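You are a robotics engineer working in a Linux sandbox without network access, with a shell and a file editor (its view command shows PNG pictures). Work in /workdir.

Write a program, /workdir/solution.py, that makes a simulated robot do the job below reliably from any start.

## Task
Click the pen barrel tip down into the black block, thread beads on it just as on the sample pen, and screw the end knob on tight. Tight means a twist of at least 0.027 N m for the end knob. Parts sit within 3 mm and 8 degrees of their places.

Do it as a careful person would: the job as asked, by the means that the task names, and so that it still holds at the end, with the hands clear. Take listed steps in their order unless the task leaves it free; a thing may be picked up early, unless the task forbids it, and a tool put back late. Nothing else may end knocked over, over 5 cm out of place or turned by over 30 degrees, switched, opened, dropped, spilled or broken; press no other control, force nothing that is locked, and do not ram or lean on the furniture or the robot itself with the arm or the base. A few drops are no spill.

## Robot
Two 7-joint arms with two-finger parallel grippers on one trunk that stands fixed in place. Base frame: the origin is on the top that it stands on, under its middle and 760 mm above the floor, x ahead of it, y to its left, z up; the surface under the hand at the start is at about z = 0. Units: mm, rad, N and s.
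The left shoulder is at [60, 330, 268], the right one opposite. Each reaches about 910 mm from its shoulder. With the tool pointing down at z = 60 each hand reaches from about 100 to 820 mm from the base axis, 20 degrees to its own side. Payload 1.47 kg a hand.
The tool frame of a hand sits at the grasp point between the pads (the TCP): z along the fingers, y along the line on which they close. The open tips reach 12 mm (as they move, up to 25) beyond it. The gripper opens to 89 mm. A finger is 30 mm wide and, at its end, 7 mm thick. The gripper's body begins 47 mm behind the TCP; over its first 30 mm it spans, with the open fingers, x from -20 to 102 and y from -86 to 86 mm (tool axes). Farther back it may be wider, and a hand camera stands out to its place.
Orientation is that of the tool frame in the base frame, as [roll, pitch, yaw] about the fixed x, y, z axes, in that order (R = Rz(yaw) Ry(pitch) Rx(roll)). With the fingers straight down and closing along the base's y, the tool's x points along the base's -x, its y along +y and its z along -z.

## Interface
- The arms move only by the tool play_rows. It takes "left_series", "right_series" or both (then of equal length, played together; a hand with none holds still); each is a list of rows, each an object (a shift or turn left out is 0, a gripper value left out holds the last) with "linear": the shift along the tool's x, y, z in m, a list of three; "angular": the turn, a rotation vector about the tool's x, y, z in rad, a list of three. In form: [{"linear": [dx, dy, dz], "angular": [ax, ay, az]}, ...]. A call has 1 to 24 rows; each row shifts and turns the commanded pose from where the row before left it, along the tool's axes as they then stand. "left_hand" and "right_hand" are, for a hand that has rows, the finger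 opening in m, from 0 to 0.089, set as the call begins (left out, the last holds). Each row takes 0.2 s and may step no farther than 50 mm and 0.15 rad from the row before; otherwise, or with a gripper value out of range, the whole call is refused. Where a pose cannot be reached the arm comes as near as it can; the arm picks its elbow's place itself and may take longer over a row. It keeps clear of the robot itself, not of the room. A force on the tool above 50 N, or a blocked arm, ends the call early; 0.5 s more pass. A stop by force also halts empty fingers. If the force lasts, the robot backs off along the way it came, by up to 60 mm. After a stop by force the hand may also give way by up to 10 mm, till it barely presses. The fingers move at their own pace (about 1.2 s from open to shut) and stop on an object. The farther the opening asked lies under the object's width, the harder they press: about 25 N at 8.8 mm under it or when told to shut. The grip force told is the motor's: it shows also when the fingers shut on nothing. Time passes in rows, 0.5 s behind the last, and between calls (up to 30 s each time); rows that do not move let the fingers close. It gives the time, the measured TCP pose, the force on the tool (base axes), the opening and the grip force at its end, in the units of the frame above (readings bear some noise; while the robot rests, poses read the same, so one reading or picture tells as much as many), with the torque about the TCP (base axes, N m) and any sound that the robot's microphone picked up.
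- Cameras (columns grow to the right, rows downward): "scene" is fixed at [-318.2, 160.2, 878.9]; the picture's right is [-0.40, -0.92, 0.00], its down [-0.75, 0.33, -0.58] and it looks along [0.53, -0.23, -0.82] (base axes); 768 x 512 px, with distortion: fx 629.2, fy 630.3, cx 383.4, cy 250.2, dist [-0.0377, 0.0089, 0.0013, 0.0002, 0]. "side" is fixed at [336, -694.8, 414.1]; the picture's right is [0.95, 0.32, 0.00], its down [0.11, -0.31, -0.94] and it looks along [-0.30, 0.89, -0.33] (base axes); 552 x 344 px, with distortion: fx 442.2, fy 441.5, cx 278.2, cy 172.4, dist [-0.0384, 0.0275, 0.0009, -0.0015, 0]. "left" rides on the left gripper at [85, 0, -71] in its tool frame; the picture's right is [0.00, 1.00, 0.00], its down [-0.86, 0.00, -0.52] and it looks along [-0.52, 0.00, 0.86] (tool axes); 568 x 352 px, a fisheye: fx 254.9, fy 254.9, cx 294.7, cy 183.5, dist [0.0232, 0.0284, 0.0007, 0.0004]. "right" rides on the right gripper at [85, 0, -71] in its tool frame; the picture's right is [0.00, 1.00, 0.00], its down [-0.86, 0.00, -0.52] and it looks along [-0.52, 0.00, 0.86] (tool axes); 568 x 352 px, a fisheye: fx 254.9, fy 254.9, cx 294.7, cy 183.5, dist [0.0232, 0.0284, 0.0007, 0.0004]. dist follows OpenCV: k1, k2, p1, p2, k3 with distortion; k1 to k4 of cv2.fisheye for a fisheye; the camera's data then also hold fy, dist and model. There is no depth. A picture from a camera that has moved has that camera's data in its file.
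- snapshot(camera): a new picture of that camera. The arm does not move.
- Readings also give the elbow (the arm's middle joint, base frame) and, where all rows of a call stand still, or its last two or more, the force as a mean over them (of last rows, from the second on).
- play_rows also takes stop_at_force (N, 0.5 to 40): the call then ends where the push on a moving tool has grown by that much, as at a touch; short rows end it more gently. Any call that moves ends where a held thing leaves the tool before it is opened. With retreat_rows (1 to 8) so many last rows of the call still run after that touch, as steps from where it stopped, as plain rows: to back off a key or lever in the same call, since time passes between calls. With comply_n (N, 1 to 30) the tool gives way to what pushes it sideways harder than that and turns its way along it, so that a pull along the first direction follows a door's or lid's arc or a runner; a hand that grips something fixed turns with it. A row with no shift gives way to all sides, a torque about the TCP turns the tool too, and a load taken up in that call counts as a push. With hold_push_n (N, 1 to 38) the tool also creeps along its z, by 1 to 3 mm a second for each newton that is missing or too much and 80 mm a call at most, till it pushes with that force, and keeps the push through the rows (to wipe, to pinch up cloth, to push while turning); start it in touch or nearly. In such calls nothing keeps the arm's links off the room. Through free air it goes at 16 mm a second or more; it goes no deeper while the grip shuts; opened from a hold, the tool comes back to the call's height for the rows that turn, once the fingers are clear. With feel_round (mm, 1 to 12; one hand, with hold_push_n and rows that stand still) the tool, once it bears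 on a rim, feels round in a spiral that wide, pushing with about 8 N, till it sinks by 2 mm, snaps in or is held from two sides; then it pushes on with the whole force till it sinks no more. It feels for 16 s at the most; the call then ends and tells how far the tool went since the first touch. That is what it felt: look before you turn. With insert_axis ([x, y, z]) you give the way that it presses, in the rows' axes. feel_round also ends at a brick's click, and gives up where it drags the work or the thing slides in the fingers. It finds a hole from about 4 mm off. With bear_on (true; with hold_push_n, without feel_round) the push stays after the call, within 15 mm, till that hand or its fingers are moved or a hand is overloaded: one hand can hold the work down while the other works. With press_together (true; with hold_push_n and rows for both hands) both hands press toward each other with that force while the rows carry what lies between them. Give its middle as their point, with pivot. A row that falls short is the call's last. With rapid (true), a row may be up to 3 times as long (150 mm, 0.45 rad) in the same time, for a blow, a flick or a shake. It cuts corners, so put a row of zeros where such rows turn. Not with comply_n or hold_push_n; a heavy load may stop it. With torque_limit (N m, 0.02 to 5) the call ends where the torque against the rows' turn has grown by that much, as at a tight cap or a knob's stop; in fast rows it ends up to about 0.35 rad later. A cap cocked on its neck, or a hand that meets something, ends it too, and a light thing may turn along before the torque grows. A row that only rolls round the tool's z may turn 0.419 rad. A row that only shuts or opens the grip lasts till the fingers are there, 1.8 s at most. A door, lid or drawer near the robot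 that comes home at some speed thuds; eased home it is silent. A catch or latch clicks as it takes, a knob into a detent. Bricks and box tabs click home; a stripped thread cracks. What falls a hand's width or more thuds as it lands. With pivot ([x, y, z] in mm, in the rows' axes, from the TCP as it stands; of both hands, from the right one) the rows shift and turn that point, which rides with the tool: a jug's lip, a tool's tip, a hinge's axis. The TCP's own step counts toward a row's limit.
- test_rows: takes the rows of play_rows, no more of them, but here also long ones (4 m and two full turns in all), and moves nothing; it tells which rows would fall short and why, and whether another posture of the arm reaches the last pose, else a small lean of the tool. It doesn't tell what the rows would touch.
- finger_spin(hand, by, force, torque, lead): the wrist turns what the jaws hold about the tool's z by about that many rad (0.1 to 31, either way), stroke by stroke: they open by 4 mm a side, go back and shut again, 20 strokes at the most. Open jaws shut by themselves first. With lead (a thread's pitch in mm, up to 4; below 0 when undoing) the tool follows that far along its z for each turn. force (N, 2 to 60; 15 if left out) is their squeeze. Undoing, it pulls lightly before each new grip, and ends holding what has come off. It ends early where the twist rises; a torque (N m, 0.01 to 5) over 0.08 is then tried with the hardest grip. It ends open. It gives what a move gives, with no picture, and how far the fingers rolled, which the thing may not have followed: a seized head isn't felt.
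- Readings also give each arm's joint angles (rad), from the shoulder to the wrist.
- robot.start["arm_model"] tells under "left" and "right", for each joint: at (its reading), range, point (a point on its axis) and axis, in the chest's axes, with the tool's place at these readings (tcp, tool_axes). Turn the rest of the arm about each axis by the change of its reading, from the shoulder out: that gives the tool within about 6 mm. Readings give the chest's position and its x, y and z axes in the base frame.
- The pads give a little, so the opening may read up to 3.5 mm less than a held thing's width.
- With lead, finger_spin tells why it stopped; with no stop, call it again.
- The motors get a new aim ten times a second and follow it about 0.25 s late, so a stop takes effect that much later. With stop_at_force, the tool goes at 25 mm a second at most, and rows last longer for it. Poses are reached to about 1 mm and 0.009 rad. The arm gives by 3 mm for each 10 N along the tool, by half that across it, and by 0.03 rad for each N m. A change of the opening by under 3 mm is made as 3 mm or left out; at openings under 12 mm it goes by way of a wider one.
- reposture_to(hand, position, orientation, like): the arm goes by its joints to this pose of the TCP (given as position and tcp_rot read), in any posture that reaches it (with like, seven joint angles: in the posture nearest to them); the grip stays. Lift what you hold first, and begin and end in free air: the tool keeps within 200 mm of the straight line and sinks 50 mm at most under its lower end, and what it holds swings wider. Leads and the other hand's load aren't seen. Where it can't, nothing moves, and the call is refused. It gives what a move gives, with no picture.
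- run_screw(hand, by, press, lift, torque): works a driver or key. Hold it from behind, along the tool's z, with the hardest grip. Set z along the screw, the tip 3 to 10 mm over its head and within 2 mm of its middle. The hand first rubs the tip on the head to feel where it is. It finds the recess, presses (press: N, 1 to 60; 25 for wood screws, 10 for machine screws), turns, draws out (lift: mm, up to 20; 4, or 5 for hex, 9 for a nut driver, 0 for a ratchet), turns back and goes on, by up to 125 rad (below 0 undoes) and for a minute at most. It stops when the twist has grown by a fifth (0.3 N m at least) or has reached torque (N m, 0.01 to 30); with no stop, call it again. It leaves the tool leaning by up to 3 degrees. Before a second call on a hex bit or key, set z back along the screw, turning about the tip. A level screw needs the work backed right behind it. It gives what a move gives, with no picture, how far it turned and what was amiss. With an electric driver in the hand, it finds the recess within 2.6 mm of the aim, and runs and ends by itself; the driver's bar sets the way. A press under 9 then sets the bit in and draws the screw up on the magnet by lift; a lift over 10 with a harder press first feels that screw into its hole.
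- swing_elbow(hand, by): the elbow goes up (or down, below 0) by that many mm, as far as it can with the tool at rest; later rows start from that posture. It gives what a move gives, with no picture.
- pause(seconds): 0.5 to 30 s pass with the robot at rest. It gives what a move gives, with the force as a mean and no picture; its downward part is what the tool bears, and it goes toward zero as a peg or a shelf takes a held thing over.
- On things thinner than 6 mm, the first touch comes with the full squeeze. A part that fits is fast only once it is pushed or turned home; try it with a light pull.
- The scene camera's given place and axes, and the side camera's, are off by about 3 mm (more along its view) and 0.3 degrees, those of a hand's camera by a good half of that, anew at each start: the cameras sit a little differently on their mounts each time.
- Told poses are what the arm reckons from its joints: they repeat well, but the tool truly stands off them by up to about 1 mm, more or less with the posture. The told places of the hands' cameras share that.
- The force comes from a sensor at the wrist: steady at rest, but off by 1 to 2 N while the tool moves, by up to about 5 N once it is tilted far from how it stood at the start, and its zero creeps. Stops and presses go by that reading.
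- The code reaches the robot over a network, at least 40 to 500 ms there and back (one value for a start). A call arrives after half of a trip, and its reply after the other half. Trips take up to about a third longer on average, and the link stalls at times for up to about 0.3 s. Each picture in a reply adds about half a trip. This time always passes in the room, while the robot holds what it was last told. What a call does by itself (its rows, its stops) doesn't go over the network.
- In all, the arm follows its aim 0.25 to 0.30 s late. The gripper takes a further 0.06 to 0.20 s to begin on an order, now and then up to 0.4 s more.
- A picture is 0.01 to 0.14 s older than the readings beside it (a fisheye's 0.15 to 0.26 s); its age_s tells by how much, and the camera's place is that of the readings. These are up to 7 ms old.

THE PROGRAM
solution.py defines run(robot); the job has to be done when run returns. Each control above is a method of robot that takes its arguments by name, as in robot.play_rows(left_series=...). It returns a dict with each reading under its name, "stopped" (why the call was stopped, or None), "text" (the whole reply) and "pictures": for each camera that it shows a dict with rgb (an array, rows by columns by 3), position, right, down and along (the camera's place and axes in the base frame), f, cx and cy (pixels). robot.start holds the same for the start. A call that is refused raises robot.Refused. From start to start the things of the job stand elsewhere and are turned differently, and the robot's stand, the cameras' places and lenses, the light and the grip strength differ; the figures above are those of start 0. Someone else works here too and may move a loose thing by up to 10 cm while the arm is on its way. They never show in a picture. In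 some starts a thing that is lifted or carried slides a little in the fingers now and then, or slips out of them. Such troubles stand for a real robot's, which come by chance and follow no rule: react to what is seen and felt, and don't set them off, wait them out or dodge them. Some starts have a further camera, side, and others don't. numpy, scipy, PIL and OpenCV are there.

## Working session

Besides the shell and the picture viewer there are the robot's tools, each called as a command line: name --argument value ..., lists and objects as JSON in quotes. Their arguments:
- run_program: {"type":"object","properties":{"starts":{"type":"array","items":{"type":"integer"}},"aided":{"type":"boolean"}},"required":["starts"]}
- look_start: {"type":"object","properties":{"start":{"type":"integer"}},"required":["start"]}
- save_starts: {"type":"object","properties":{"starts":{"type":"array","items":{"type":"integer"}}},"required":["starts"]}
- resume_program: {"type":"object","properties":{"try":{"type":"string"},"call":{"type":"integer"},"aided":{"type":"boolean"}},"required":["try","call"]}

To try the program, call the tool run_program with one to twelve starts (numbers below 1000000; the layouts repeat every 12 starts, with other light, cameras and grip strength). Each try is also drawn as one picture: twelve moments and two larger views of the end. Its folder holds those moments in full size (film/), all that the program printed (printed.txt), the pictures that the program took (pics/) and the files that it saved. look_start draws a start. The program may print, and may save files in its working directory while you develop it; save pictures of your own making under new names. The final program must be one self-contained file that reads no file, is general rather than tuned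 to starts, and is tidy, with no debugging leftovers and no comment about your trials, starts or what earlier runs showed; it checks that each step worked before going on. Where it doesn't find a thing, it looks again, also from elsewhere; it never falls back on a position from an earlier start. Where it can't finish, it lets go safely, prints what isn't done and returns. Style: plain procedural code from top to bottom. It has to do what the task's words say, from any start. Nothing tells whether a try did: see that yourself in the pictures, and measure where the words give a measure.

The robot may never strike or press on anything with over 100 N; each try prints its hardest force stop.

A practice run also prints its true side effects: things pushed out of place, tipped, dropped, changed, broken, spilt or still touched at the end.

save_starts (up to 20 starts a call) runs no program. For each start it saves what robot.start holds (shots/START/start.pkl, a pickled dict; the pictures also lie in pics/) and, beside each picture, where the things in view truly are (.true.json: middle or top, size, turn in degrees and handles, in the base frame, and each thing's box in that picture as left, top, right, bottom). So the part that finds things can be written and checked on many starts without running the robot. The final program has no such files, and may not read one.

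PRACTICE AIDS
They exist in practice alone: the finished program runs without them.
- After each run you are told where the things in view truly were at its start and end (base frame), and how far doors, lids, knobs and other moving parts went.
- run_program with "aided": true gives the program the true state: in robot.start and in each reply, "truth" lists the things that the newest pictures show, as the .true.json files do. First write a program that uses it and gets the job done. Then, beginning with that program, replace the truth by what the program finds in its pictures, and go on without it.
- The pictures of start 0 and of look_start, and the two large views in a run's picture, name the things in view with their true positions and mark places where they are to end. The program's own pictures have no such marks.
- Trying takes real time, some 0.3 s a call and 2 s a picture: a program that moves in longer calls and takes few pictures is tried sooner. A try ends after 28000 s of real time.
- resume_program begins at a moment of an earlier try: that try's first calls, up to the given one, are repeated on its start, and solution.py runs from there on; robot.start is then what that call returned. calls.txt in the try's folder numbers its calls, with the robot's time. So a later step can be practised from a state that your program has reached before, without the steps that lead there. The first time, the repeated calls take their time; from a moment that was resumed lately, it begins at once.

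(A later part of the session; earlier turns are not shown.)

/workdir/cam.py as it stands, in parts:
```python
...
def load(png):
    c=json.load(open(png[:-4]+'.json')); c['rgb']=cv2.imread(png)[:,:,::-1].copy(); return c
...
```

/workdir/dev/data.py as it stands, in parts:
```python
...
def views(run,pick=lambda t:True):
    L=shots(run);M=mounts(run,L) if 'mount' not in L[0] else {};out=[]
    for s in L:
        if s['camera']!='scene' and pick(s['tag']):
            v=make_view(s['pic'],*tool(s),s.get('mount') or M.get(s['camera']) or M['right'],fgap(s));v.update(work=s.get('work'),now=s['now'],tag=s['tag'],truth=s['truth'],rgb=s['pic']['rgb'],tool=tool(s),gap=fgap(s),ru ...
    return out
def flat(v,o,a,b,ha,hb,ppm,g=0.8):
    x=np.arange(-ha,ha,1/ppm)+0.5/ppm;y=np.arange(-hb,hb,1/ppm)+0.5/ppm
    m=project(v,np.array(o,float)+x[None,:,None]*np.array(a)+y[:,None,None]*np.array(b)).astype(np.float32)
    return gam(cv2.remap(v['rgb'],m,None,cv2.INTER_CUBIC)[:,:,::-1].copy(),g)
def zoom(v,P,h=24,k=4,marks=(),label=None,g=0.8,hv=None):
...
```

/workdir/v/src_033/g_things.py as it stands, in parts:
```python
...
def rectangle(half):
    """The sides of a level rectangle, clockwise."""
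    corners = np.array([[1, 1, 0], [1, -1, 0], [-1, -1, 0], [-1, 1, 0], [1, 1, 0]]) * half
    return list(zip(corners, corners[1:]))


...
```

```bash
cd /workdir; grep -h ' grip ' runs/034_start*/log.txt | awk '{d=$7-$5; if (d>0.45||d<-0.45||$3<5) print}'; echo; grep -H -E 'felt|SLIP|carry out|rake |no floor|no handling|Not done' runs/034_start*/log.txt | sed 's/runs.034_start//; s/.log.txt//' | cut -c1-130; echo; grep -h 'on?' runs/034_start*/log.txt runs/033*/log.txt runs/030*/log.txt| awk '{print $3,$4}' | sort -k1,1 -k2,2n | awk '{printf "%s%s ", substr($1,1,1), $2}'; echo;  awk '$1>596 && $1<625' runs/034_start180/log.txt | cut -c1-170
```

```text
 620.7 grip 0.00 floor 0.18 now 1.88 [ 0.7 -1.2  0. ]
1502.9 grip 0.00 floor 0.22 now 0.12 [0.  0.4 0.2]
 342.3 grip 0.00 floor -0.02 now 2.68 [-0.3  1.5  5.8]
 418.4 grip 0.00 floor -0.22 now 2.38 [0.5 0.5 2. ]
 499.1 grip 0.00 floor -0.02 now 2.78 [0.4 1.8 6.9]
 661.4 grip 0.00 floor 0.03 now 3.53 [0.8 0.5 1.7]

180: 268.4 rake right [ 84.66 243.82   6.  ] [  5.18 -19.32   0.  ]
180: 327.3 carry out right (20, 11.5) put lean 20 [ 90.72 225.75   6.  ] [0. 0. 1.]
180: 479.4 felt True 5.74 of 5.50 seen True
180: 523.7 rake right [ 42.18 247.     6.  ] [ -8.28 -30.91   0.  ]
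180: 597.0 carry out right (20, 11.5) put lean 20 [ 36.33 226.67   6.  ] [0. 0. 1.]
180: 695.7 carry out right (-45, -13) put lean -45 [ 53.23 229.88   6.  ] [0. 0. 1.]
180: 731.8 SLIP [-171.8  252.6  567.5] stopped (right hand): the held thing left the tool; the commanded pose is now the measured 
180:Not done: threading the beads, screwing the knob on tight. Reason: the next part (spacer) cannot be found or taken.
181: 437.3 rake right [ 80.97 233.5    6.  ] [ 22.63 -22.63   0.  ]
181: 511.2 carry out right (12, 11) put lean 12 [100.   213.08   6.  ] [0. 0. 1.]
181: 735.6 felt True 11.30 of 11.00 seen True
181: 738.5 carry out right (20, 11.5) put lean 20 [ 37.56 230.83   6.  ] [0. 0. 1.]
181: 922.2 felt True 11.77 of 11.00 seen True
182: 246.6 felt True 6.12 of 5.50 seen False
182: 332.1 carry out right (12, 11) put lean 12 [-23.66  92.12   6.  ] [0. 0. 1.]
182: 354.5 SLIP [-29.5 108.6 283.8] stopped in row 6 (right hand): the held thing left the tool; the commanded pose is now the mea
182: 443.6 carry out right (12, 11) put lean 12 [-24.76  97.74   6.  ] [0. 0. 1.]
182: 642.9 felt False 5.20 of 5.50 seen False
182: 746.6 carry out right (-35, -12.5) put lean 15.00 [-119.11   10.7     0.  ] [-0.77  0.    0.64]
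182:1339.5 carry out right (-45, -13) put lean 5.00 [-121.09  -12.      0.  ] [-0.   -0.77  0.64]
182:1457.3 carry out right (-35, -12.5) put lean 15.00 [-118.29   -8.1     0.  ] [-0.77  0.    0.64]
182:Not done: threading the beads, screwing the knob on tight. Reason: the next part (spacer) cannot be found or taken.
183: 258.8 felt True 6.74 of 5.50 seen True
183: 302.1 felt True 11.65 of 11.00 seen True
183: 366.5 carry out right (12, 11) put lean 12 [-24.56  94.37   6.  ] [0. 0. 1.]
183: 553.1 felt True 6.10 of 5.50 seen True
183: 590.3 felt True 11.47 of 11.00 seen True
184: 202.3 felt True 6.32 of 5.50 seen True
184: 330.6 felt True 5.40 of 5.50 seen True
184: 333.9 carry out right (20, 11.5) put lean 20 [ 32.6  230.12   6.  ] [0. 0. 1.]
184: 550.3 felt True 5.70 of 5.50 seen True
185: 324.6 carry out right (12, 11) put lean 12 [-40.55  91.33   6.  ] [0. 0. 1.]
185: 498.0 felt True 11.47 of 11.00 seen True
186: 275.5 felt True 11.54 of 11.00 seen True
186: 304.3 rake right [ 71.68 236.61   6.  ] [ 16.   -27.71   0.  ]
186: 370.6 carry out right (12, 11) put lean 12 [ 85.41 214.89   6.  ] [0. 0. 1.]
186: 560.5 felt True 11.90 of 11.00 seen True
186: 563.0 rake right [ 28.16 245.66   6.  ] [ -8.28 -30.91   0.  ]
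186: 617.7 rake right [ 29.99 245.51   6.  ] [ -8.28 -30.91   0.  ]
186: 707.1 carry out right (12, 11) put lean 12 [ 24.33 222.81   6.  ] [0. 0. 1.]
187: 228.8 felt True 11.32 of 11.00 seen True
187: 295.4 felt True 11.39 of 11.00 seen True
187: 297.7 carry out right (12, 11) put lean 12 [-17.77  91.96   6.  ] [0. 0. 1.]
187: 417.5 felt True 5.92 of 5.50 seen True
188: 252.5 carry out right (12, 11) put lean 12 [ 27.74 221.68   6.  ] [0. 0. 1.]
188: 386.4 felt True 11.44 of 11.00 seen True
189: 285.5 felt True 11.35 of 11.00 seen True
189: 378.0 felt True 6.22 of 5.50 seen True
190: 278.3 felt True 5.50 of 5.50 seen True
190: 322.7 carry out right (20, 11.5) put lean 20 [ 3.96 87.73  6.  ] [0. 0. 1.]
190: 395.5 carry out right (20, 11.5) put lean 20 [ 2.56 86.7   6.  ] [0. 0. 1.]
190: 477.5 carry out right (20, 11.5) put lean 20 [-5.25 84.39  6.  ] [0. 0. 1.]
190: 560.1 rake right [-4.48 83.12  6.  ] [ 0. 32.  0.]
190: 640.5 carry out right (12, 11) put lean 12 [-6.64 94.37  6.  ] [0. 0. 1.]
190: 810.0 felt True 6.07 of 5.50 seen True
191: 295.8 carry out right (20, 11.5) put lean 20 [ 26.08 232.88   6.  ] [0. 0. 1.]

r0.33 r0.37 r0.39 r0.41 r0.49 r0.50 r0.51 r0.53 r0.57 r0.60 r0.61 r0.66 r0.73 r0.73 r0.75 r0.76 r0.86 r1.01 r1.02 r1.02 r1.06 r1.07 r1.13 r1.15 r1.15 r1.16 r1.17 r1.17 r1.19 r1.19 r1.22 r1.26 r1.27 r1.28 r1.29 r1.32 r1.36 r1.39 r1.41 r1.43 r1.50 r1.53 r1.56 r1.57 r1.61 r1.63 r1.67 r1.68 r1.71 r1.75 r1.75 r1.76 r1.76 r1.78 r1.79 r1.80 r1.81 r1.86 r1.89 r1.91 r1.91 r2.00 r2.01 r2.02 r2.02 r2.02 r2.04 r2.08 r2.11 r2.22 r2.22 r2.23 r2.25 r2.37 r2.37 r2.45 r2.47 r2.48 r2.57 r2.64 r2.72 r2.75 r2.86 r3.02 r3.10 r3.12 r3.30 r3.30 s-0.08 s0.18 s0.27 s0.38 s0.40 s0.45 s0.47 s0.47 s0.48 s0.48 s0.49 s0.50 s0.50 s0.55 s0.56 s0.56 s0.56 s0.57 s0.57 s0.57 s0.58 s0.58 s0.59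 s0.59 s0.59 s0.59 s0.60 s0.61 s0.61 s0.62 s0.62 s0.62 s0.63 s0.63 s0.63 s0.64 s0.66 s0.67 s0.67 s0.70 s0.71 s0.71 s0.71 s0.72 s0.72 s0.72 s0.73 s0.73 s0.73 s0.73 s0.74 s0.76 s0.79 s0.80 s0.80 s0.81 s0.82 s0.86 s0.89 s0.89 s0.89 s0.92 s1.21 s1.51 s1.52 s1.66 s1.73 s1.91 s2.12 s2.17 s2.35 
 597.0 closer [ 36.72 226.9    6.  ] ((array([ 36.33, 226.67,   8.75]), np.float32(2.524423), array([0., 0., 1.])), np.float32(0.3418963), np.float64(2.221570700407028), 
 597.0 fetch spacer [ 36.33 226.67   6.  ] (np.float32(2.524423), array([0., 0., 1.])) attempt 1
 597.0 carry out right (20, 11.5) put lean 20 [ 36.33 226.67   6.  ] [0. 0. 1.]
 604.0 detour right 0.34 24 3
 611.1 go right score 22 az -105
 613.0 shot 49 grip_part
 613.0 near spacer [ 0.56 -1.33  0.  ] [0.69 2.07 0.7 ] [78. 14. 68.] misfit 0.29 TRUE space [36.0, 226.0, 9.0] off [ 0.9 -0.7 -0.2] tilt 0
 618.7 floor force [ 1.3 -0.6 -0.4]
 620.7 grip 0.00 floor 0.18 now 1.88 [ 0.7 -1.2  0. ]
 624.8 drift 0.06 room 43 for 44 grip_part [ 1.52 -0.09  0.15  2.09 -0.16  0.81 -2.69]
```

```bash
cd /workdir; for s in 190 181 182 183 185 186 187; do echo == $s; grep -A14 'carry out' runs/034_start$s/log.txt | grep -E 'carry out| grip |near spacer| go ' | awk '/carry out/{c=$0;g=""} / go /&&g==""{g=$NF} /near spacer/{n=$0} / grip /{if(n!="")print substr(c,8,70),"az",g,"|",substr(n,20,160),"|",substr($0,8,60); n=""}' | sed 's/put lean//; s/carry out right//; s/  */ /g'; done; grep -E 'raked' runs/034_start*/log.txt | cut -c1-120
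```

```text
== 190
 (20, 11.5) 20 [ 3.96 87.73 6. ] [0. 0. 1.] az 90 | [-1. 2.94 0. ] [0.51 1.08 0.8 ] [74. 8. 21.] misfit 1.02 TRUE space [3.0, 88.0, 9.0] off [-0. 2.7 -0.2] tilt 0 | grip 0.00 floor -0.02 now 2.68 [-0.3 1.5 5.8]
 (20, 11.5) 20 [ 2.56 86.7 6. ] [0. 0. 1.] az 90 | [1.16 2.1 0. ] [0.7 1.09 0.86] [73. 7. 22.] misfit 1.05 TRUE space [3.0, 87.0, 9.0] off [ 0.7 1.8 -0.2] tilt 0 | grip 0.00 floor -0.22 now 2.38 [0.5 0.5 2. ]
 (20, 11.5) 20 [-5.25 84.39 6. ] [0. 0. 1.] az 90 | [-1.59 0.51 0. ] [0.76 1.12 0.67] [73. 8. 22.] misfit 0.98 TRUE space [-6.0, 84.0, 9.0] off [-0.8 0.9 -0.2] tilt 0 | grip 0.00 floor -0.02 now 2.78 [0.4 1.8 6.9]
 (12, 11) 12 [-6.64 94.37 6. ] [0. 0. 1.] az 105 | [0.5 3.05 0. ] [0.67 1.15 0.72] [73. 8. 21.] misfit 0.89 TRUE space [-6.0, 95.0, 9.0] off [-0.1 2.4 -0.2] tilt 0 | grip 0.00 floor 0.03 now 3.53 [0.8 0.5 1.7]
== 181
 (20, 11.5) 20 [ 37.56 230.83 6. ] [0. 0. 1 az -105 | [ 1.33 -0.07 0. ] [1.25 2.43 0.77] [76. 13. 68.] misfit 0.26 TRUE space [38.0, 231.0, 9.0] off [ 0.9 -0.2 -0.2] tilt 0 | grip 12.00 floor 0.38 now 0.48 [0.8 0. 0.8]
== 182
 (12, 11) 12 [-23.66 92.12 6. ] [0. 0. 1.] az 105 | [-0.91 0. 0. ] [1.18 1.45 0.61] [75. -1. 1.] misfit 0.50 TRUE space [-24.0, 92.0, 9.0] off [-0.6 0.1 -0.2] tilt 0 | grip 11.90 floor 0.13 now 0.23 [ 0.7 -0.1 -0.1]
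 (12, 11) 12 [-24.76 97.74 6. ] [0. 0. 1.] az 60 | [0.21 0.49 0. ] [1.42 1.73 0.91] [75. -1. 4.] misfit 0.37 TRUE space [-24.0, 98.0, 9.0] off [-0.6 0.2 -0.2] tilt 0 | grip 11.90 floor 0.13 now 0.03 [ 0.9 -0.2 -0.3]
 (-35, -12.5) 15.00 [-118.29 -8.1 0. ] az -0 | [-5.17 -5.01 0. ] [0.42 0.34 0.69] [74. 13. 49.] misfit 3.62 TRUE round [61.0, 85.0, 12.0] off [-184.5 -98.1 -9.2] tilt 0 | grip 0.00 floor 0.22 now 0.12 [0. 0.4 0.2]
== 183
 (12, 11) 12 [-24.56 94.37 6. ] [0. 0. 1.] az 105 | [ 0.14 -1.1 0. ] [1.1 1.38 1.34] [72. 2. 1.] misfit 0.47 TRUE space [-25.0, 93.0, 9.0] off [ 0.6 0.3 -0.2] tilt 0 | grip 12.00 floor 0.13 now 0.13 [-0.1 -0.2 -0.1]
== 185
 (12, 11) 12 [-40.55 91.33 6. ] [0. 0. 1.] az 75 | [0.83 1.25 0. ] [0.81 1.16 0.5 ] [75. 4. 13.] misfit 0.81 TRUE space [-39.0, 92.0, 9.0] off [-0.7 0.6 -0.2] tilt 0 | grip 12.70 floor 0.03 now 0.13 [0. 0. 0.]
== 186
 (12, 11) 12 [ 24.33 222.81 6. ] [0. 0. 1.] az -150 | [-1.07 -1. 0. ] [1.72 2.41 1.61] [78. 16. 72.] misfit 0.27 TRUE space [25.0, 223.0, 9.0] off [-1.7 -1.2 -0.2] tilt 0 | grip 12.70 floor 0.03 now 0.13 [-0.5 1.1 1.2]
== 187
 (12, 11) 12 [-17.77 91.96 6. ] [0. 0. 1.] az 105 | [ 0.07 -1.74 0. ] [1. 1.28 1.52] [77. 2. 13.] misfit 1.10 TRUE space [-18.0, 91.0, 9.0] off [ 0.3 -0.8 -0.2] tilt 0 | grip 12.80 floor 0.73 now 0.83 [-0.2 -0.1 0.7]
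runs/034_start180/log.txt: 288.4 raked [  5.49 -17.67  -0.42] [0.2 1.5 3.8] None
runs/034_start180/log.txt: 560.5 raked [ -7.18 -31.34  -1.02] [ 2.3 -1.1  3.3] None
runs/034_start181/log.txt: 461.0 raked [ 22.07 -23.45  -0.02] [0.3 1.4 3.6] None
runs/034_start186/log.txt: 325.6 raked [ 15.37 -26.66   0.38] [-1.6  3.2  3.2] None
runs/034_start186/log.txt: 595.6 raked [ 0.73  0.24 -0.02] [0.3 0.6 3.1] None
runs/034_start186/log.txt: 666.8 raked [ -6.59 -31.3    0.28] [0.8 1.8 4. ] None
runs/034_start190/log.txt: 586.7 raked [-1.12 32.57 -5.82] [ 0.7 -2.3  6.6] None
```

```bash
cd /workdir; cat dev/data.py; awk '$1>640 && $1<800' runs/034_start182/log.txt | grep -v -E 'want|drift' | cut -c1-150 | head -50
```

```text
exec(open('/workdir/dev/lib.py').read())
import cam,os
from cam import shots,RUNS,RUNS2,tool,fgap,grid,crop,things,gam
def mounts(run,L):
    M={}
    s=int(run.split('start')[1])
    for h in('left','right'):
        S=[x for x in L if x['camera']==h and fgap(x)>88]
        if S: M[h]=find_mount(S[0]['pic'],*tool(S[0]))[0]
        elif s<20:
            d=pickle.load(open(f'/workdir/shots/{s}/start.pkl','rb'))
            M[h]=find_mount(d['pictures'][h],np.array(d[h+'_position']),Rotation.from_euler('xyz',d[h+'_tcp_rot']).as_matrix())[0]
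    return M
def views(run,pick=lambda t:True):
    L=shots(run);M=mounts(run,L) if 'mount' not in L[0] else {};out=[]
    for s in L:
        if s['camera']!='scene' and pick(s['tag']):
            v=make_view(s['pic'],*tool(s),s.get('mount') or M.get(s['camera']) or M['right'],fgap(s));v.update(work=s.get('work'),now=s['now'],tag=s['tag'],truth=s['truth'],rgb=s['pic']['rgb'],tool=tool(s),gap=fgap(s),run=run,hand=s['camera'],pic=s['pic']);out.append(v)
    return out
def flat(v,o,a,b,ha,hb,ppm,g=0.8):
    x=np.arange(-ha,ha,1/ppm)+0.5/ppm;y=np.arange(-hb,hb,1/ppm)+0.5/ppm
    m=project(v,np.array(o,float)+x[None,:,None]*np.array(a)+y[:,None,None]*np.array(b)).astype(np.float32)
    return gam(cv2.remap(v['rgb'],m,None,cv2.INTER_CUBIC)[:,:,::-1].copy(),g)
def zoom(v,P,h=24,k=4,marks=(),label=None,g=0.8,hv=None):
    c=project(v,np.array(P,float));hv=hv or h
    Mx=np.array([[k,0,-k*(c[0]-h)],[0,k,-k*(c[1]-hv)]])
    im=gam(cv2.warpAffine(v['rgb'],Mx,(int(2*h*k),int(2*hv*k)),flags=cv2.INTER_CUBIC)[:,:,::-1].copy(),g)
    for i,m in enumerate(marks):
        for u in project(v,np.array(m,float)).reshape(-1,2):
            q=Mx@[*u,1];cv2.circle(im,(int(round(q[0])),int(round(q[1]))),0 if k<4 else 1,[(0,255,0),(0,0,255),(255,0,0)][i%3],-1)
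    if label is not None: cv2.putText(im,str(label),(2,12),0,0.42,(255,255,255),1)
    return im
def tget(v,*n): return [t for t in v['truth'] if t['name'] in n]
def true_sample(run): return np.array([152,90.] if int(run.split('start')[1])%12 in(2,3,5) else [202,140.])
def table(rows,nkey,names=''):
    G={}
    for r in rows: G.setdefault(tuple(r[:nkey]),[]).append(r[nkey:])
    print(names)
    for k,v in sorted(G.items()):
        v=np.array(v,float);print(*k,len(v),' | '.join('%.2f±%.2f'%(m,s) for m,s in zip(v.mean(0),v.std(0))))
 642.9 felt False 5.20 of 5.50 seen False
 647.6 go right score 29 az 120
 649.0 shot 61 survey
 654.2 go right score 29 az -150
 655.4 shot 62 survey
 662.0 go right score 28 az 30
 663.3 shot 63 survey
 665.7 mat [ 23.5 152.    6.   85. ] 4.25
 671.3 go right score 28 az 180
 672.8 shot 64 survey
 679.1 go right score 24 az 60
 680.6 shot 65 survey
 683.3   extra [71.25 73.25  6.  ] 0.63 closed -0.04 [85. -2.  1.] least misfit 3.29
 689.8 go right score 26 az 120
 691.7 shot 66 look_closer
 694.8 closer [-25.49 244.25   0.  ] None
 697.4 go right score 29 az 130
 698.9 shot 67 survey
 706.6 go right score 28 az -20
 707.9 shot 68 survey
 711.8 go right score 29 az 10
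 713.8 shot 69 survey
 716.4 mat [ 24.  152.5   6.   85. ] 4.12
 726.8 go right score 28 az -170
 728.2 shot 70 survey
 736.1 go right score 27 az -20
 737.3 shot 71 survey
 742.5 go right score 24 az 70
 744.0 shot 72 survey
 746.6   extra [-24.14 230.73   6.  ] 0.61 closed -0.15 [86. -2.  2.] least misfit 2.79
 746.6   extra [71.89 73.05  6.  ] 0.61 closed 0.09 [85. -2.  1.] least misfit 2.76
 746.6 closer [-112.7    11.16    0.  ] ((array([-119.11,   10.7 ,    5.98]), np.float32(1.7059474), array([-0.77,  0.  ,  0.64])), np.float32(1.84059
 746.6 fetch spacer [-119.11   10.7     0.  ] (np.float32(1.7059474), array([-0.77,  0.  ,  0.64])) attempt 1
 746.6 carry out right (-35, -12.5) put lean 15.00 [-119.11   10.7     0.  ] [-0.77  0.    0.64]
 772.7 detour right -42.05 24 4
 780.8 travel stopped no way
 780.8 detour right 12.91 24 3
 786.0 go right score 11 az -15
 786.0 tight 10.87 5
 788.0 shot 73 grip_part
 788.0 near spacer [-3.83 -5.31  0.  ] [0.35 0.37 0.72] [73. 13. 50.] misfit 3.50 TRUE round [61.0, 85.0, 12.0] off [-183.9  -79.6   -9.2] tilt 0
 792.8 detour right -44.18 24 4
```

```bash
cd /workdir; cat > v/u1.py <<'E'
exec(open('/workdir/dev/data.py').read())
V=views('034_start182')
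ims=[zoom(V[i],[-119,10,6],h=60,k=3,marks=[[-119,10.7,6]],label=i) for i in (70,71,72,73)]
cv2.imwrite('/workdir/v/a.png',np.hstack(ims))
E
python v/u1.py
```

```text
(no output)
```

View /workdir/v/a.png

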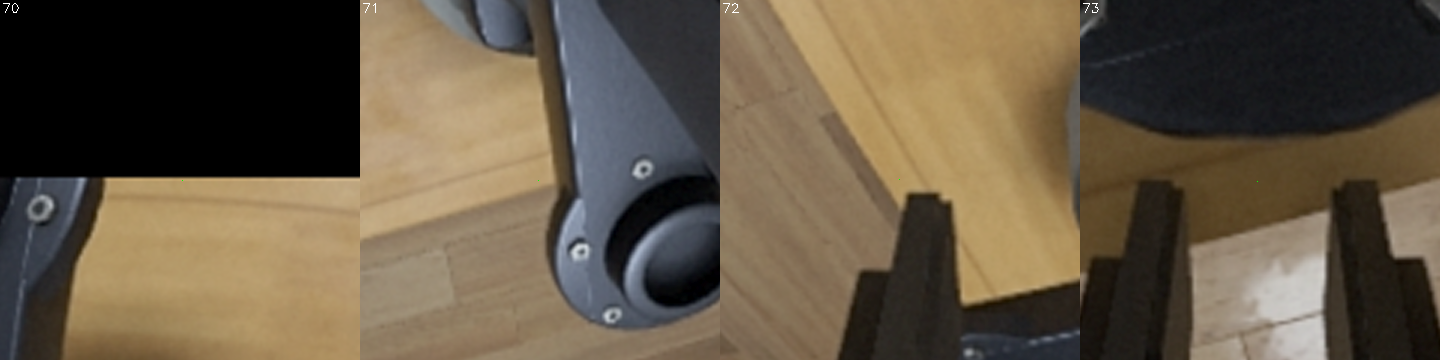

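```bash
cd /workdir; cat > v/u1.py <<'E'
exec(open('/workdir/dev/data.py').read())
V=views('034_start182')
ims=[]
for i in (71,68,62):
    v=V[i];print(v['eye'])
    ims.append(flat(v,[-30,0,113],[0,-1,0],[-1,0,0],70,130,2.5))
    im=ims[-1]
    def px(x,y): return (int((70-y)*2.5),int((130-(x+30))*2.5))
    cv2.rectangle(im,px(72,28),px(-112,-28),(0,255,0),1)
# table outline from scene view
import json
d=json.load(open('/workdir/start0/pics/000_scene.json'));print({k:d[k] for k in d if k!='rgb'})
cv2.imwrite('/workdir/v/a.png',np.hstack(ims))
E
python v/u1.py
```

```text
[ 61.81  74.36 264.16]
[102.01 122.46 232.08]
[-48.13 111.98 232.58]
{'position': [-318.2, 160.2, 878.9], 'right': [-0.401, -0.9161, 0.0], 'down': [-0.7467, 0.3268, -0.5794], 'along': [0.5308, -0.2323, -0.8151], 'f': 629.2, 'cx': 383.4, 'cy': 250.2, 'fy': 630.3, 'dist': [-0.0377, 0.0089, 0.0013, 0.0002, 0], 'model': 'radial', 'age_s': 0.03}
```

View /workdir/v/a.png

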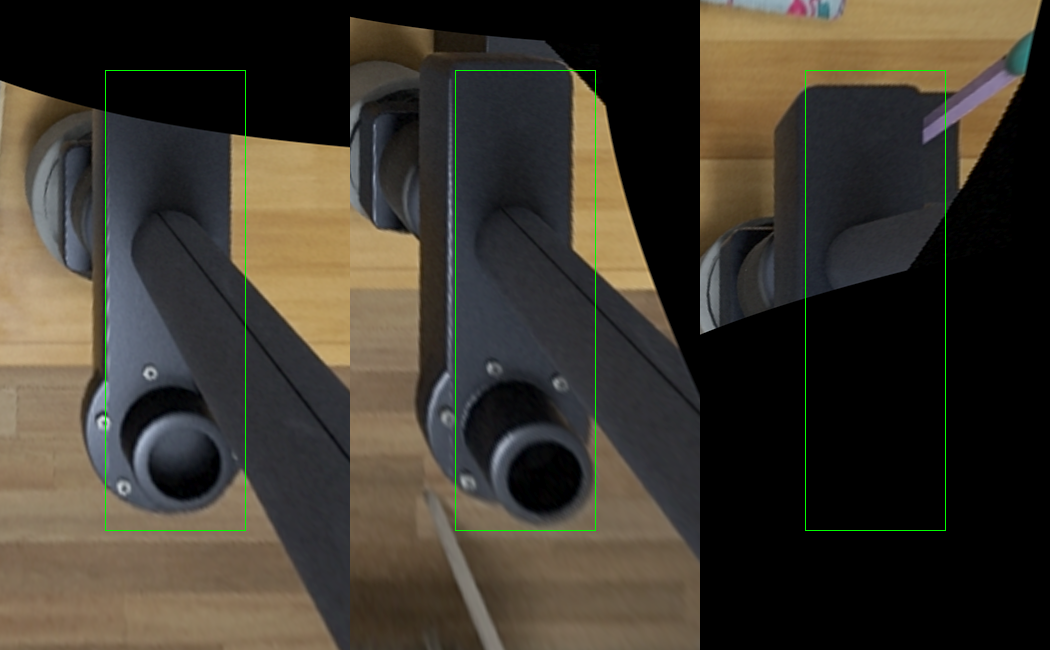

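View /workdir/runs/034_start180/film.png

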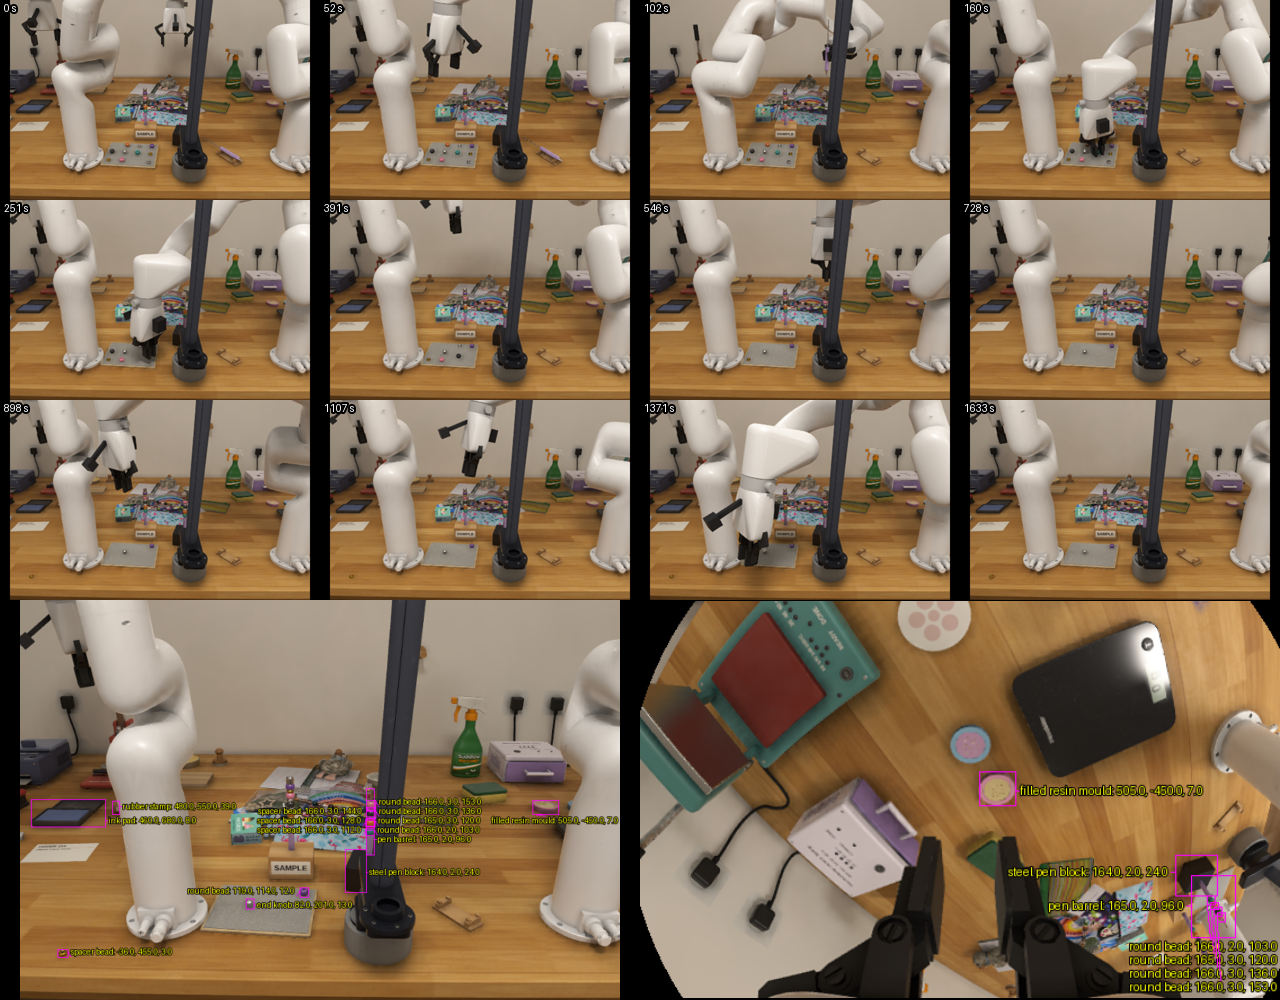

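```bash
cd /workdir; grep -l -E 'SLIP|left the tool' runs/*/log.txt runs/*/printed.txt 2>/dev/null; for r in 030_start156 033_start156 034_start182; do echo == $r; grep -B7 SLIP runs/$r/log.txt | grep -v want| cut -c1-150; done; grep -h -E ' aim ' runs/03[034]*/log.txt | awk '{gsub(/[\[\]]/," "); x=$4; z=$6; k=$3; d=(k=="knob")?x:x-3; if (d>1.8||d<-1.8) print}' | cut -c1-110 | head -20
```

```text
runs/023_start109/log.txt
runs/030_start156/log.txt
runs/033_start156/log.txt
runs/034_start180/log.txt
runs/034_start182/log.txt
runs/019_start5/printed.txt
== 030_start156
 578.6   extra [125.8  103.55   6.  ] 0.93 [84.  2. 10.] least misfit 1.40
 578.6   extra [ 21.68 109.28   6.  ] 0.59 [87.  1. 10.] least misfit 2.06
 578.6 fetch spacer [ 98.77 165.23   6.  ] (np.float32(3.438654), array([0., 0., 1.])) attempt 9
 592.5 go right score 28 az -165
 594.7 shot 49 grip_part
 594.7 near spacer [-1.72 -0.37  0.  ] [1.52 2.37 1.59] [80. 14. 68.] misfit 0.35 TRUE space [99.0, 165.0, 9.0] off [-1.9 -0.1 -0.2] tilt 0
 603.5 grip 12.10 floor 0.10
 608.9 SLIP [146.8  60.9 240.9] stopped (right hand): the held thing left the tool; the commanded pose is now the measured one
== 033_start156
 237.3 shot 20 bead_is_on
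 237.3 on? round 1.02
 239.5 fetch spacer [ 32.05 121.38   6.  ] (np.float32(1.7201548), array([0., 0., 1.])) attempt 0
 241.4 go right score 29 az 15
 243.6 shot 21 grip_part
 243.6 near spacer [-0.28 -0.85  0.  ] [2.56 2.95 1.8 ] [92. -1.  1.] misfit 1.00 TRUE space [33.0, 121.0, 9.0] off [-1.2 -0.5 -0.2] tilt 0
 252.3 grip 12.10 floor 0.30
 255.3 SLIP [ 31.1 121.4 281.5] stopped in row 6 (right hand): the held thing left the tool; the commanded pose is now the measured one
== 034_start182
 332.1 fetch spacer [-23.66  92.12   6.  ] (np.float32(2.6729562), array([0., 0., 1.])) attempt 0
 332.1 carry out right (12, 11) put lean 12 [-23.66  92.12   6.  ] [0. 0. 1.]
 343.3 go right score 19 az 105
 345.2 shot 32 grip_part
 345.2 near spacer [-0.91  0.    0.  ] [1.18 1.45 0.61] [75. -1.  1.] misfit 0.50 TRUE space [-24.0, 92.0, 9.0] off [-0.6  0.1 -0.2] tilt 0
 350.6 floor force [ 0.7 -0.1 -0.1]
 351.8 grip 11.90 floor 0.13 now 0.23 [ 0.7 -0.1 -0.1]
 354.5 SLIP [-29.5 108.6 283.8] stopped in row 6 (right hand): the held thing left the tool; the commanded pose is now the measured one
 241.6 aim spacer  -9.25 -0.19 23.25  4.06 TRUE space  91.0, -77.0, 201.0  off  -0.5  0.2  0.3  tilt 0
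 436.7 aim round  -9.46 -0.13 20.1   3.01 TRUE round  90.0, -75.0, 205.0  off   0.3 -0.6  0.   tilt 0
 555.1 aim spacer  -8.83 -0.13 23.15  4.12 TRUE space  89.0, -75.0, 201.0  off  -0.8  0.3  0.3  tilt 0
 592.0 aim round  -9.08 -0.19 20.6   2.91 TRUE round  88.0, -75.0, 203.0  off  -0.2 -0.6 -0.3  tilt 1
 385.3 aim spacer  -8.67 -0.   23.05  3.73 TRUE space  165.0, 12.0, 201.0  off   0.3 -0.5  0.7  tilt 1
 449.2 aim spacer  -9.52 -0.   22.65  3.79 TRUE space  165.0, 10.0, 201.0  off  0.6 0.  0.5  tilt 0
 354.7 aim round  -8.06 -0.19 20.4   3.15 TRUE round  107.0, -64.0, 205.0  off  -0.1  0.6 -0.2  tilt 1
 647.7 aim spacer  -7.65 -0.19 22.95  3.70 TRUE space  108.0, -62.0, 202.0  off   0.6  0.1 -0.1  tilt 0
 677.9 aim round  -8.9  -0.26 20.8   3.12 TRUE round  108.0, -62.0, 205.0  off   0.6 -0.1  0.2  tilt 1
 664.5 aim round   6.07  0.06 20.    2.26 TRUE round  110.0, 12.0, 204.0  off  1.1 0.3 0.9  tilt 0
 504.3 aim round  -8.86 -0.06 19.7   2.28 TRUE round  165.0, 2.0, 205.0  off  -0.1  0.7 -0.9  tilt 0
 512.4 aim round  -8.74 -0.19 19.7   2.19 TRUE round  167.0, 2.0, 204.0  off  -0.   0.6 -0.1  tilt 0
 355.7 aim spacer  -8.39 -0.06 22.35  3.71 TRUE space  103.0, 18.0, 201.0  off  -0.   0.5  0.4  tilt 0
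 225.8 aim spacer  -9.63 -0.13 22.45  3.80 TRUE space  87.0, -76.0, 202.0  off  0.2 0.2 0.1  tilt 1
 321.6 aim round  -7.49 -0.06 19.6   3.06 TRUE round  91.0, -75.0, 205.0  off  -0.4 -0.2 -0.4  tilt 0
 626.3 aim spacer  -9.61 -0.2  22.35  3.82 TRUE space  91.0, -76.0, 201.0  off  -0.2 -0.1 -0.3  tilt 0
 354.7 aim round  -8.23 -0.06 19.7   2.90 TRUE round  104.0, -58.0, 204.0  off   0.7 -0.   0.5  tilt 0
 535.1 aim spacer  -8.52 -0.19 22.35  3.84 TRUE space  105.0, -59.0, 202.0  off  -0.1  0.7 -0.3  tilt 1
 573.4 aim round  -9.95 -0.13 19.5   3.19 TRUE round  104.0, -59.0, 204.0  off   0.4  0.7 -0.3  tilt 1
 223.9 aim round  -8.34  0.06 19.7   2.65 TRUE round  159.0, -11.0, 203.0  off  0.4 0.4 0.4  tilt 0
```

```bash
cd /workdir; for r in runs/030* runs/033* runs/034*; do echo -n "${r#runs/} "; grep -h ' aim ' $r/log.txt | awk '{gsub(/[\[\]]/," "); printf "%s%.0f/%.1f ", substr($3,1,1), $4, $6}'; echo; done; grep -B6 -E 'SLIP|left the tool' runs/023_start109/log.txt runs/019_start5/printed.txt | cut -c1-200 | tail -16
```

```text
030_start156 r3/20.6 
030_start158 r2/20.4 s-9/23.2 r3/20.5 s3/23.2 r-9/20.1 s3/23.2 r3/20.7 s-9/23.1 r-9/20.6 k0/19.3 
030_start167 r3/20.2 s3/22.9 r4/20.3 s3/23.1 r1/20.5 s-9/23.1 r2/20.2 s-10/22.6 r3/20.3 k-1/19.4 
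033_start156 r3/20.3 s3/22.9 r3/20.4 s2/22.9 r3/20.1 s2/22.9 r3/20.0 
033_start157 r3/20.7 s2/23.4 r4/20.5 s4/23.4 r4/20.3 s3/23.1 r3/20.8 s2/23.1 r3/20.7 k-0/19.4 
033_start161 r2/20.3 s4/22.9 r3/20.6 s2/23.1 r-8/20.4 s2/23.4 r2/20.4 s-8/22.9 r-9/20.8 k1/18.9 
033_start162 r3/20.3 s2/23.1 r4/20.1 s2/23.1 r3/20.3 s2/23.2 r6/20.0 s4/23.4 r3/20.8 k-0/19.6 
034_start180 r3/19.7 s2/22.6 r4/19.6 s2/22.2 r3/19.5 s3/22.4 r-9/19.7 r-9/19.7 
034_start181 r3/19.7 s-8/22.4 r3/19.6 s4/22.1 r3/19.6 s3/22.4 r4/19.7 s2/22.4 r2/19.7 k-1/18.5 
034_start182 r2/19.6 s-10/22.4 r2/19.7 s2/22.2 r-7/19.6 s3/22.2 r3/19.8 s-10/22.4 
034_start183 r2/19.5 s1/22.4 r3/19.5 s2/22.2 r-8/19.7 s2/22.2 r3/19.5 s-9/22.4 r-10/19.5 k-0/18.6 
034_start184 r3/19.7 s2/22.4 r-8/19.7 s-8/22.6 r4/19.7 s-7/22.2 r3/19.6 s2/22.4 r2/19.5 k-1/18.6 
034_start185 r3/19.6 s3/22.4 r3/19.6 s4/22.4 r-8/19.7 s3/22.4 r2/19.7 s-8/22.2 r-9/19.6 k1/18.5 
034_start186 r3/19.7 s2/22.4 r1/19.5 r1/19.5 r1/19.5 r1/19.5 s3/22.2 r3/19.7 s3/22.4 s3/22.4 r2/19.7 s3/22.4 r4/19.5 k-1/18.4 
034_start187 r4/19.5 s4/22.4 r4/19.6 s4/22.2 r-7/19.6 s3/22.1 r3/19.7 s-7/22.4 r3/19.6 k0/18.5 
034_start188 r2/19.7 s3/22.2 r5/19.7 s4/22.4 r3/19.7 s-9/22.4 r3/19.5 s-8/22.2 r3/19.6 k1/18.7 
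034_start189 r2/19.5 s4/22.1 r5/19.7 s3/22.4 r-9/19.5 s-9/22.2 r2/19.7 s2/22.2 r2/19.6 k0/18.5 
034_start190 r3/19.5 s2/22.2 r3/19.5 s4/22.4 r-10/19.5 s-9/22.4 r4/19.5 s3/22.1 r3/19.5 k-1/18.6 
034_start191 r2/19.6 s3/22.2 r4/19.7 s2/22.4 r3/19.5 s-8/22.1 r3/19.7 s-9/22.4 r3/19.5 k1/18.5 
runs/023_start109/log.txt:  dz 2.1 gap 11.8 0.0 held [ 5.56 -0.01 24.4 ] up stopped in row 6 (right hand): the held thing left the tool; the commanded pose is now the measured one None
runs/023_start109/log.txt:  SLIPPED [([161.0, 97.0, 3.0], 0)]
--
runs/019_start5/printed.txt-  dz 0.3 gap 12.0 12.0 held [13.54  0.05 22.95] up None (array([14.64,  0.28, 22.86]), 1)
runs/019_start5/printed.txt-  rod 12.0 (array([15.07,  0.27, 21.1 ]), 1)
runs/019_start5/printed.txt-  SLID
runs/019_start5/printed.txt-  stack [103.0, 112.0, 120.0, 128.0]
runs/019_start5/printed.txt-BEAD 4 round bead [10.0, 215.0, 12.0] lean 0 az 15 score 22.0 None
runs/019_start5/printed.txt-  dz 195.2 gap 0.0 0.0 held [  3.7   -0.32 214.81] up None None
runs/019_start5/printed.txt:  SLIPPED [([10.0, 215.0, 12.0], 0)]
runs/019_start5/printed.txt-BEAD 4 round bead [10.0, 215.0, 12.0] lean 0 az 15 score 22.0 None
runs/019_start5/printed.txt-  dz 194.0 gap 0.0 0.0 held [  5.46   0.22 213.8 ] up None None
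runs/019_start5/printed.txt:  SLIPPED [([10.0, 215.0, 12.0], 0)]
runs/019_start5/printed.txt-BEAD 4 round bead [10.0, 215.0, 12.0] lean 0 az 15 score 22.0 None
runs/019_start5/printed.txt-  dz 194.1 gap 0.0 0.0 held [  4.85   0.16 213.7 ] up None None
runs/019_start5/printed.txt:  SLIPPED [([10.0, 215.0, 12.0], 0)]
```

```bash
cd /workdir; grep -E ' aim |rod seen|thread|rod True|on\?|hole|feed|pen again' runs/034_start186/log.txt | cut -c1-130 | head -48
```

```text
 105.2 hole [-0.88 -0.25] 3.65 gap 12.00 az -178.75 1.25
 116.8 feed False 21.44 [ 0.   1.1 14.1]
 120.2 feed False 20.94 [-0.1  0.8 15.1]
 131.0 feed True 41.04 [-0.6 -1.2 15.6]
 156.6 rod True 180.70
 174.4 aim round [ 2.94  0.12 19.7 ] 2.39 TRUE round [107.0, 11.0, 205.0] off [ 0.2  0.  -0.2] tilt 0
 174.4 rod seen [-0.55  0.3 ] 3.47
 180.5 thread round depth 29.70 of 30 14.80
 182.5 on? round 1.16
 200.2 aim spacer [ 2.17  0.   22.35] 3.79 TRUE space [107.0, 11.0, 202.0] off [ 0.3  0.3 -0.3] tilt 0
 200.2 rod seen [ 0.55 -0.15] 3.48
 206.4 thread spacer depth 30.00 of 30 12.70
 208.6 on? spacer 0.61
 232.3 aim round [ 1.07 -0.18 19.5 ] 2.20 TRUE round [108.0, 11.0, 206.0] off [-1.7  0.8 -2.9] tilt 0
 232.3 rod seen [0.45 0.25] 3.54
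 236.6 thread round depth 3.40 of 30 14.80
 240.1 aim round [ 0.95 -0.18 19.5 ] 2.23 TRUE round [110.0, 11.0, 207.0] off [-1.8  0.2 -2.3] tilt 0
 240.1 rod seen [ 0.75 -0.25] 3.13
 244.3 thread round depth 1.90 of 30 14.80
 247.8 aim round [ 1.07 -0.18 19.5 ] 2.23 TRUE round [111.0, 12.0, 206.0] off [-1.7 -0.5 -2.4] tilt 0
 247.8 rod seen [-0.35  0.35] 3.16
 252.0 thread round depth 2.50 of 30 14.80
 255.5 aim round [ 1.01  0.   19.5 ] 2.30 TRUE round [111.0, 12.0, 206.0] off [-1.6 -0.3 -2.4] tilt 0
 255.5 rod seen [-0.3  0.1] 3.35
 261.7 thread round depth 30.20 of 30 14.80
 263.9 on? round 1.81
 294.1 aim spacer [ 2.71 -0.12 22.25] 3.78 TRUE space [108.0, 12.0, 202.0] off [-0.1  0.4 -0.6] tilt 0
 294.1 rod seen [-0.1  0.4] 3.20
 300.3 thread spacer depth 30.10 of 30 12.70
 302.3 on? spacer 0.50
 475.0 aim round [ 3.38 -0.   19.7 ] 2.41 TRUE round [108.0, 12.0, 204.0] off [ 0.5  0.3 -0.4] tilt 0
 475.0 rod seen [-0.05 -0.5 ] 3.19
 481.2 thread round depth 30.50 of 30 14.80
 483.2 on? round 1.27
 507.7 aim spacer [ 3.28 -0.06 22.35] 3.63 TRUE space [108.0, 12.0, 202.0] off [0.2 0.1 0.1] tilt 1
 507.7 rod seen [3.2  0.15] 1.82
 511.5 thread spacer depth -0.60 of 30 12.70
 515.0 aim spacer [ 3.34 -0.12 22.35] 3.47 TRUE space [111.0, 11.0, 202.0] off [ 0.7  0.4 -0.3] tilt 0
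 515.0 rod seen [-3.5   0.25] 3.00
 521.2 thread spacer depth 30.50 of 30 12.50
 523.4 on? spacer 0.80
 543.2 aim round [ 2.24  0.12 19.7 ] 2.25 TRUE round [108.0, 11.0, 205.0] off [-0.2  0.  -0.8] tilt 0
 543.2 rod seen [-0.25 -0.2 ] 2.98
 549.4 thread round depth 30.00 of 30 15.10
 551.6 on? round 1.91
 812.0 aim spacer [ 2.53  0.   22.35] 3.95 TRUE space [106.0, 12.0, 201.0] off [ 0.5 -0.6  0. ] tilt 0
 812.0 rod seen [ 0.05 -2.05] 3.19
 817.8 thread spacer depth 21.50 of 21.50 12.70
```

```bash
cd /workdir; cat src/h_rod.py; sed -n 40,100p src/f_parts.py; cat src/d_see.py
```

```text
ROD = 1.5  # radius of the barrel's rod


def fit_rod_tip(view, guess, span, bare):
    """The middle of the upright rod's end, at the guess' height, and how plainly it shows; bare is the rod's free length."""
    side = ROD * unit(np.cross(guess - view["eye"], UP))
    disc = circle(ROD - 0.15, UP, 16)
    shank = lines([[s - UP, s - min(bare, 14) * UP] for s in (side, -side)], 1)
    beyond = lines([[s + 3.5 * UP, s + 7 * UP] for s in (side, -side)], 1)

    def rate(offsets):
        tips = (guess + offsets @ np.eye(3)[:2])[:, None]
        end, below, above = (edge(view, tips + points, along) for points, along in (disc, shank, beyond))
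        return 0.5 * end + 0.5 * below - 0.3 * np.maximum(above, 0)

    offset, rating = search(rate, [0, 0], span, 0.4)
    return guess + [*offset, 0], rating


    upper = axis @ to_eye > 0
    points, along = silhouette(kind, axis, to_eye)
    outline = edge(view, middles[:, None] + points, along)
    radius, height = PROFILE[kind][-1 if upper else 0]
    faces = middles[:, None] + height * axis
    points, along = circle(1, axis)
    rim = edge(view, faces + points * radius, along)
    bore = rim if kind == "knob" and upper else edge(view, faces + points * BORE, along)
    return (2 * outline + rim + bore) / 4


def closed_outline(view, kind, middle, axis):
    """How plainly the faintest stretches of a part's outline show; corners and edges of larger things fail this."""
    points, along = silhouette(kind, axis, unit(view["eye"] - middle))
    steps = edge(view, (middle + points)[:, None], along[:, None])
    return np.percentile(ndimage.uniform_filter1d(steps, 5, mode="wrap"), [10, 25]).mean()


def fit_part(views, kind, guess, span, axis=UP, plane=np.eye(3)[:2]):
    """The middle of a part within span of a guess, in the plane of two directions; and how plainly it shows."""
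    step = min(np.linalg.norm(view["eye"] - guess) / view["focus"][0] for view in views)
    offset, rating = search(lambda offsets: np.mean([part_rating(view, kind, guess + offsets @ plane, axis) for view in views], 0),
                            [0, 0], span, step)
    return guess + offset @ plane, rating


def rest_height(kind, axis):
    """How high the middle of a part lies over its floor."""
    radius, height = PROFILE[kind].T
    return np.max(radius * np.hypot(axis[0], axis[1]) - height * axis[2])


def tilted(tilt, toward):
    return np.sin(np.radians(tilt)) * heading(toward) + np.cos(np.radians(tilt)) * UP


def tint(lab):
    """A colour in terms that change little with the strength of the light."""
    lab = np.median(np.reshape(lab, (-1, 3)), 0)
    return np.array([20 * np.log(lab[0] + 16), *(100 * lab[1:] / (lab[0] + 16))])


def part_tint(views, middle):
    found = []
    for view in views:
        to_eye = unit(view["eye"] - middle)
        found.append(colours(view, project(view, middle + np.vstack([circle(r, to_eye, 16)[0] for r in (3, 4, 5)]))))
    return tint(found)


def roundness(view, points):
    """How plainly edges run round each place of a level 1 mm grid, at the distance of a part's outline."""
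    lab = colours(view, project(view, points))
    slope = np.gradient(lab, axis=0) + 1j * np.gradient(lab, axis=1)
    grain = (slope ** 2).sum(-1) / ((np.abs(slope) ** 2).sum(-1) + 1) ** 0.75
    offsets = np.arange(-9, 10)[:, None] + 1j * np.arange(-9, 10)
    ring = (np.abs(offsets) > 1) & (np.abs(offsets) < 8.5)
    kernel = ring * offsets ** 2 / np.maximum(np.abs(offsets), 1) ** 2 / ring.sum()
    return cv2.filter2D(grain.real, -1, kernel.real) + cv2.filter2D(grain.imag, -1, kernel.imag)


# ---------------------------------------------------------------- pictures

MOUNT = {}  # hand: place and axes of its camera in the tool frame


def make_view(picture, place, axes, mount, opening=89.0):
    """A hand camera's picture, in Lab colours, with the camera's pose."""
    rgb = np.asarray(picture["rgb"], np.float32) / 255
    return {"lab": cv2.cvtColor(rgb, cv2.COLOR_RGB2Lab), "eye": place + axes @ mount[0], "axes": axes @ mount[1],
            "focus": np.array([picture["f"], picture["fy"]]), "middle": np.array([picture["cx"], picture["cy"]]),
            "dist": picture["dist"], "gap": opening}


def project(view, points):
    d = (points - view["eye"]) @ view["axes"]
    out = np.maximum(np.hypot(d[..., 0], d[..., 1]), 1e-9)
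    angle = np.arctan2(out, d[..., 2])
    return d[..., :2] * (angle * np.polyval([*view["dist"][::-1], 1], angle ** 2) / out)[..., None] * view["focus"] + view["middle"]


def colours(view, pixels):
    """Lab colours at pixel places of any shape."""
    flat = np.asarray(pixels, np.float32).reshape(-1, 2)
    padded = np.pad(flat, ((0, -len(flat) % 1024), (0, 0))).reshape(-1, 1024, 2)
    found = cv2.remap(view["lab"], padded, None, cv2.INTER_LINEAR, borderMode=cv2.BORDER_REPLICATE)
    return found.reshape(-1, 3)[:len(flat)].reshape(np.shape(pixels)[:-1] + (3,))


def unit(v):
    return v / np.maximum(np.linalg.norm(v, axis=-1, keepdims=True), 1e-9)


def signed_root(values):
    return np.sign(values) * np.sqrt(np.abs(values))


def changes(view, points, along, reach=1.0):
    """How the colour changes across an outline (from its right to its left) and along it, at each of its points."""
    at = project(view, points)
    step = reach * unit(project(view, points + 0.05 * along) - at)
    return [colours(view, at + d) - colours(view, at - d) for d in (step[..., ::-1] * [1, -1], step)]


def edge(view, points, along, reach=1.0):
    """How plainly an edge of any colour follows an outline."""
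    across, lengthwise = (np.sqrt(np.linalg.norm(c, axis=-1)) for c in changes(view, points, along, reach))
    return (across - lengthwise).mean(-1)


def dark_edge(view, points, along, reach=1.0):
    """How plainly an outline has something dark to its right."""
    return signed_root(changes(view, points, along, reach)[0][..., 0]).mean(-1)


def lines(segments, spacing):
    """Points along straight segments, and their directions."""
    points, along = [], []
    for a, b in np.asarray(segments, float):
        length = np.linalg.norm(b - a)
        count = max(int(length / spacing), 1)
        points.append(a + np.outer((np.arange(count) + 0.5) / count, b - a))
        along.append(np.tile((b - a) / length, (count, 1)))
    return np.concatenate(points), np.concatenate(along)


def search(rate, start, span, step, rounds=3):
    """The best values within span of start, by ever finer grids, and their rating; rate takes rows of values."""
    best, span, step = (np.array(v, float) for v in np.broadcast_arrays(start, span, step))
    for _ in range(rounds + 1):
        ranges = [b + d * np.arange(-round(s / d), round(s / d) + 1) for b, s, d in zip(best, span, step)]
        tries = np.stack(np.meshgrid(*ranges, indexing="ij"), -1).reshape(-1, len(best))
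        ratings = np.concatenate([rate(tries[k:k + 1500]) for k in range(0, len(tries), 1500)])
        best, span, step = tries[ratings.argmax()], np.minimum(span, step), step / 2
    return best, ratings.max()
```

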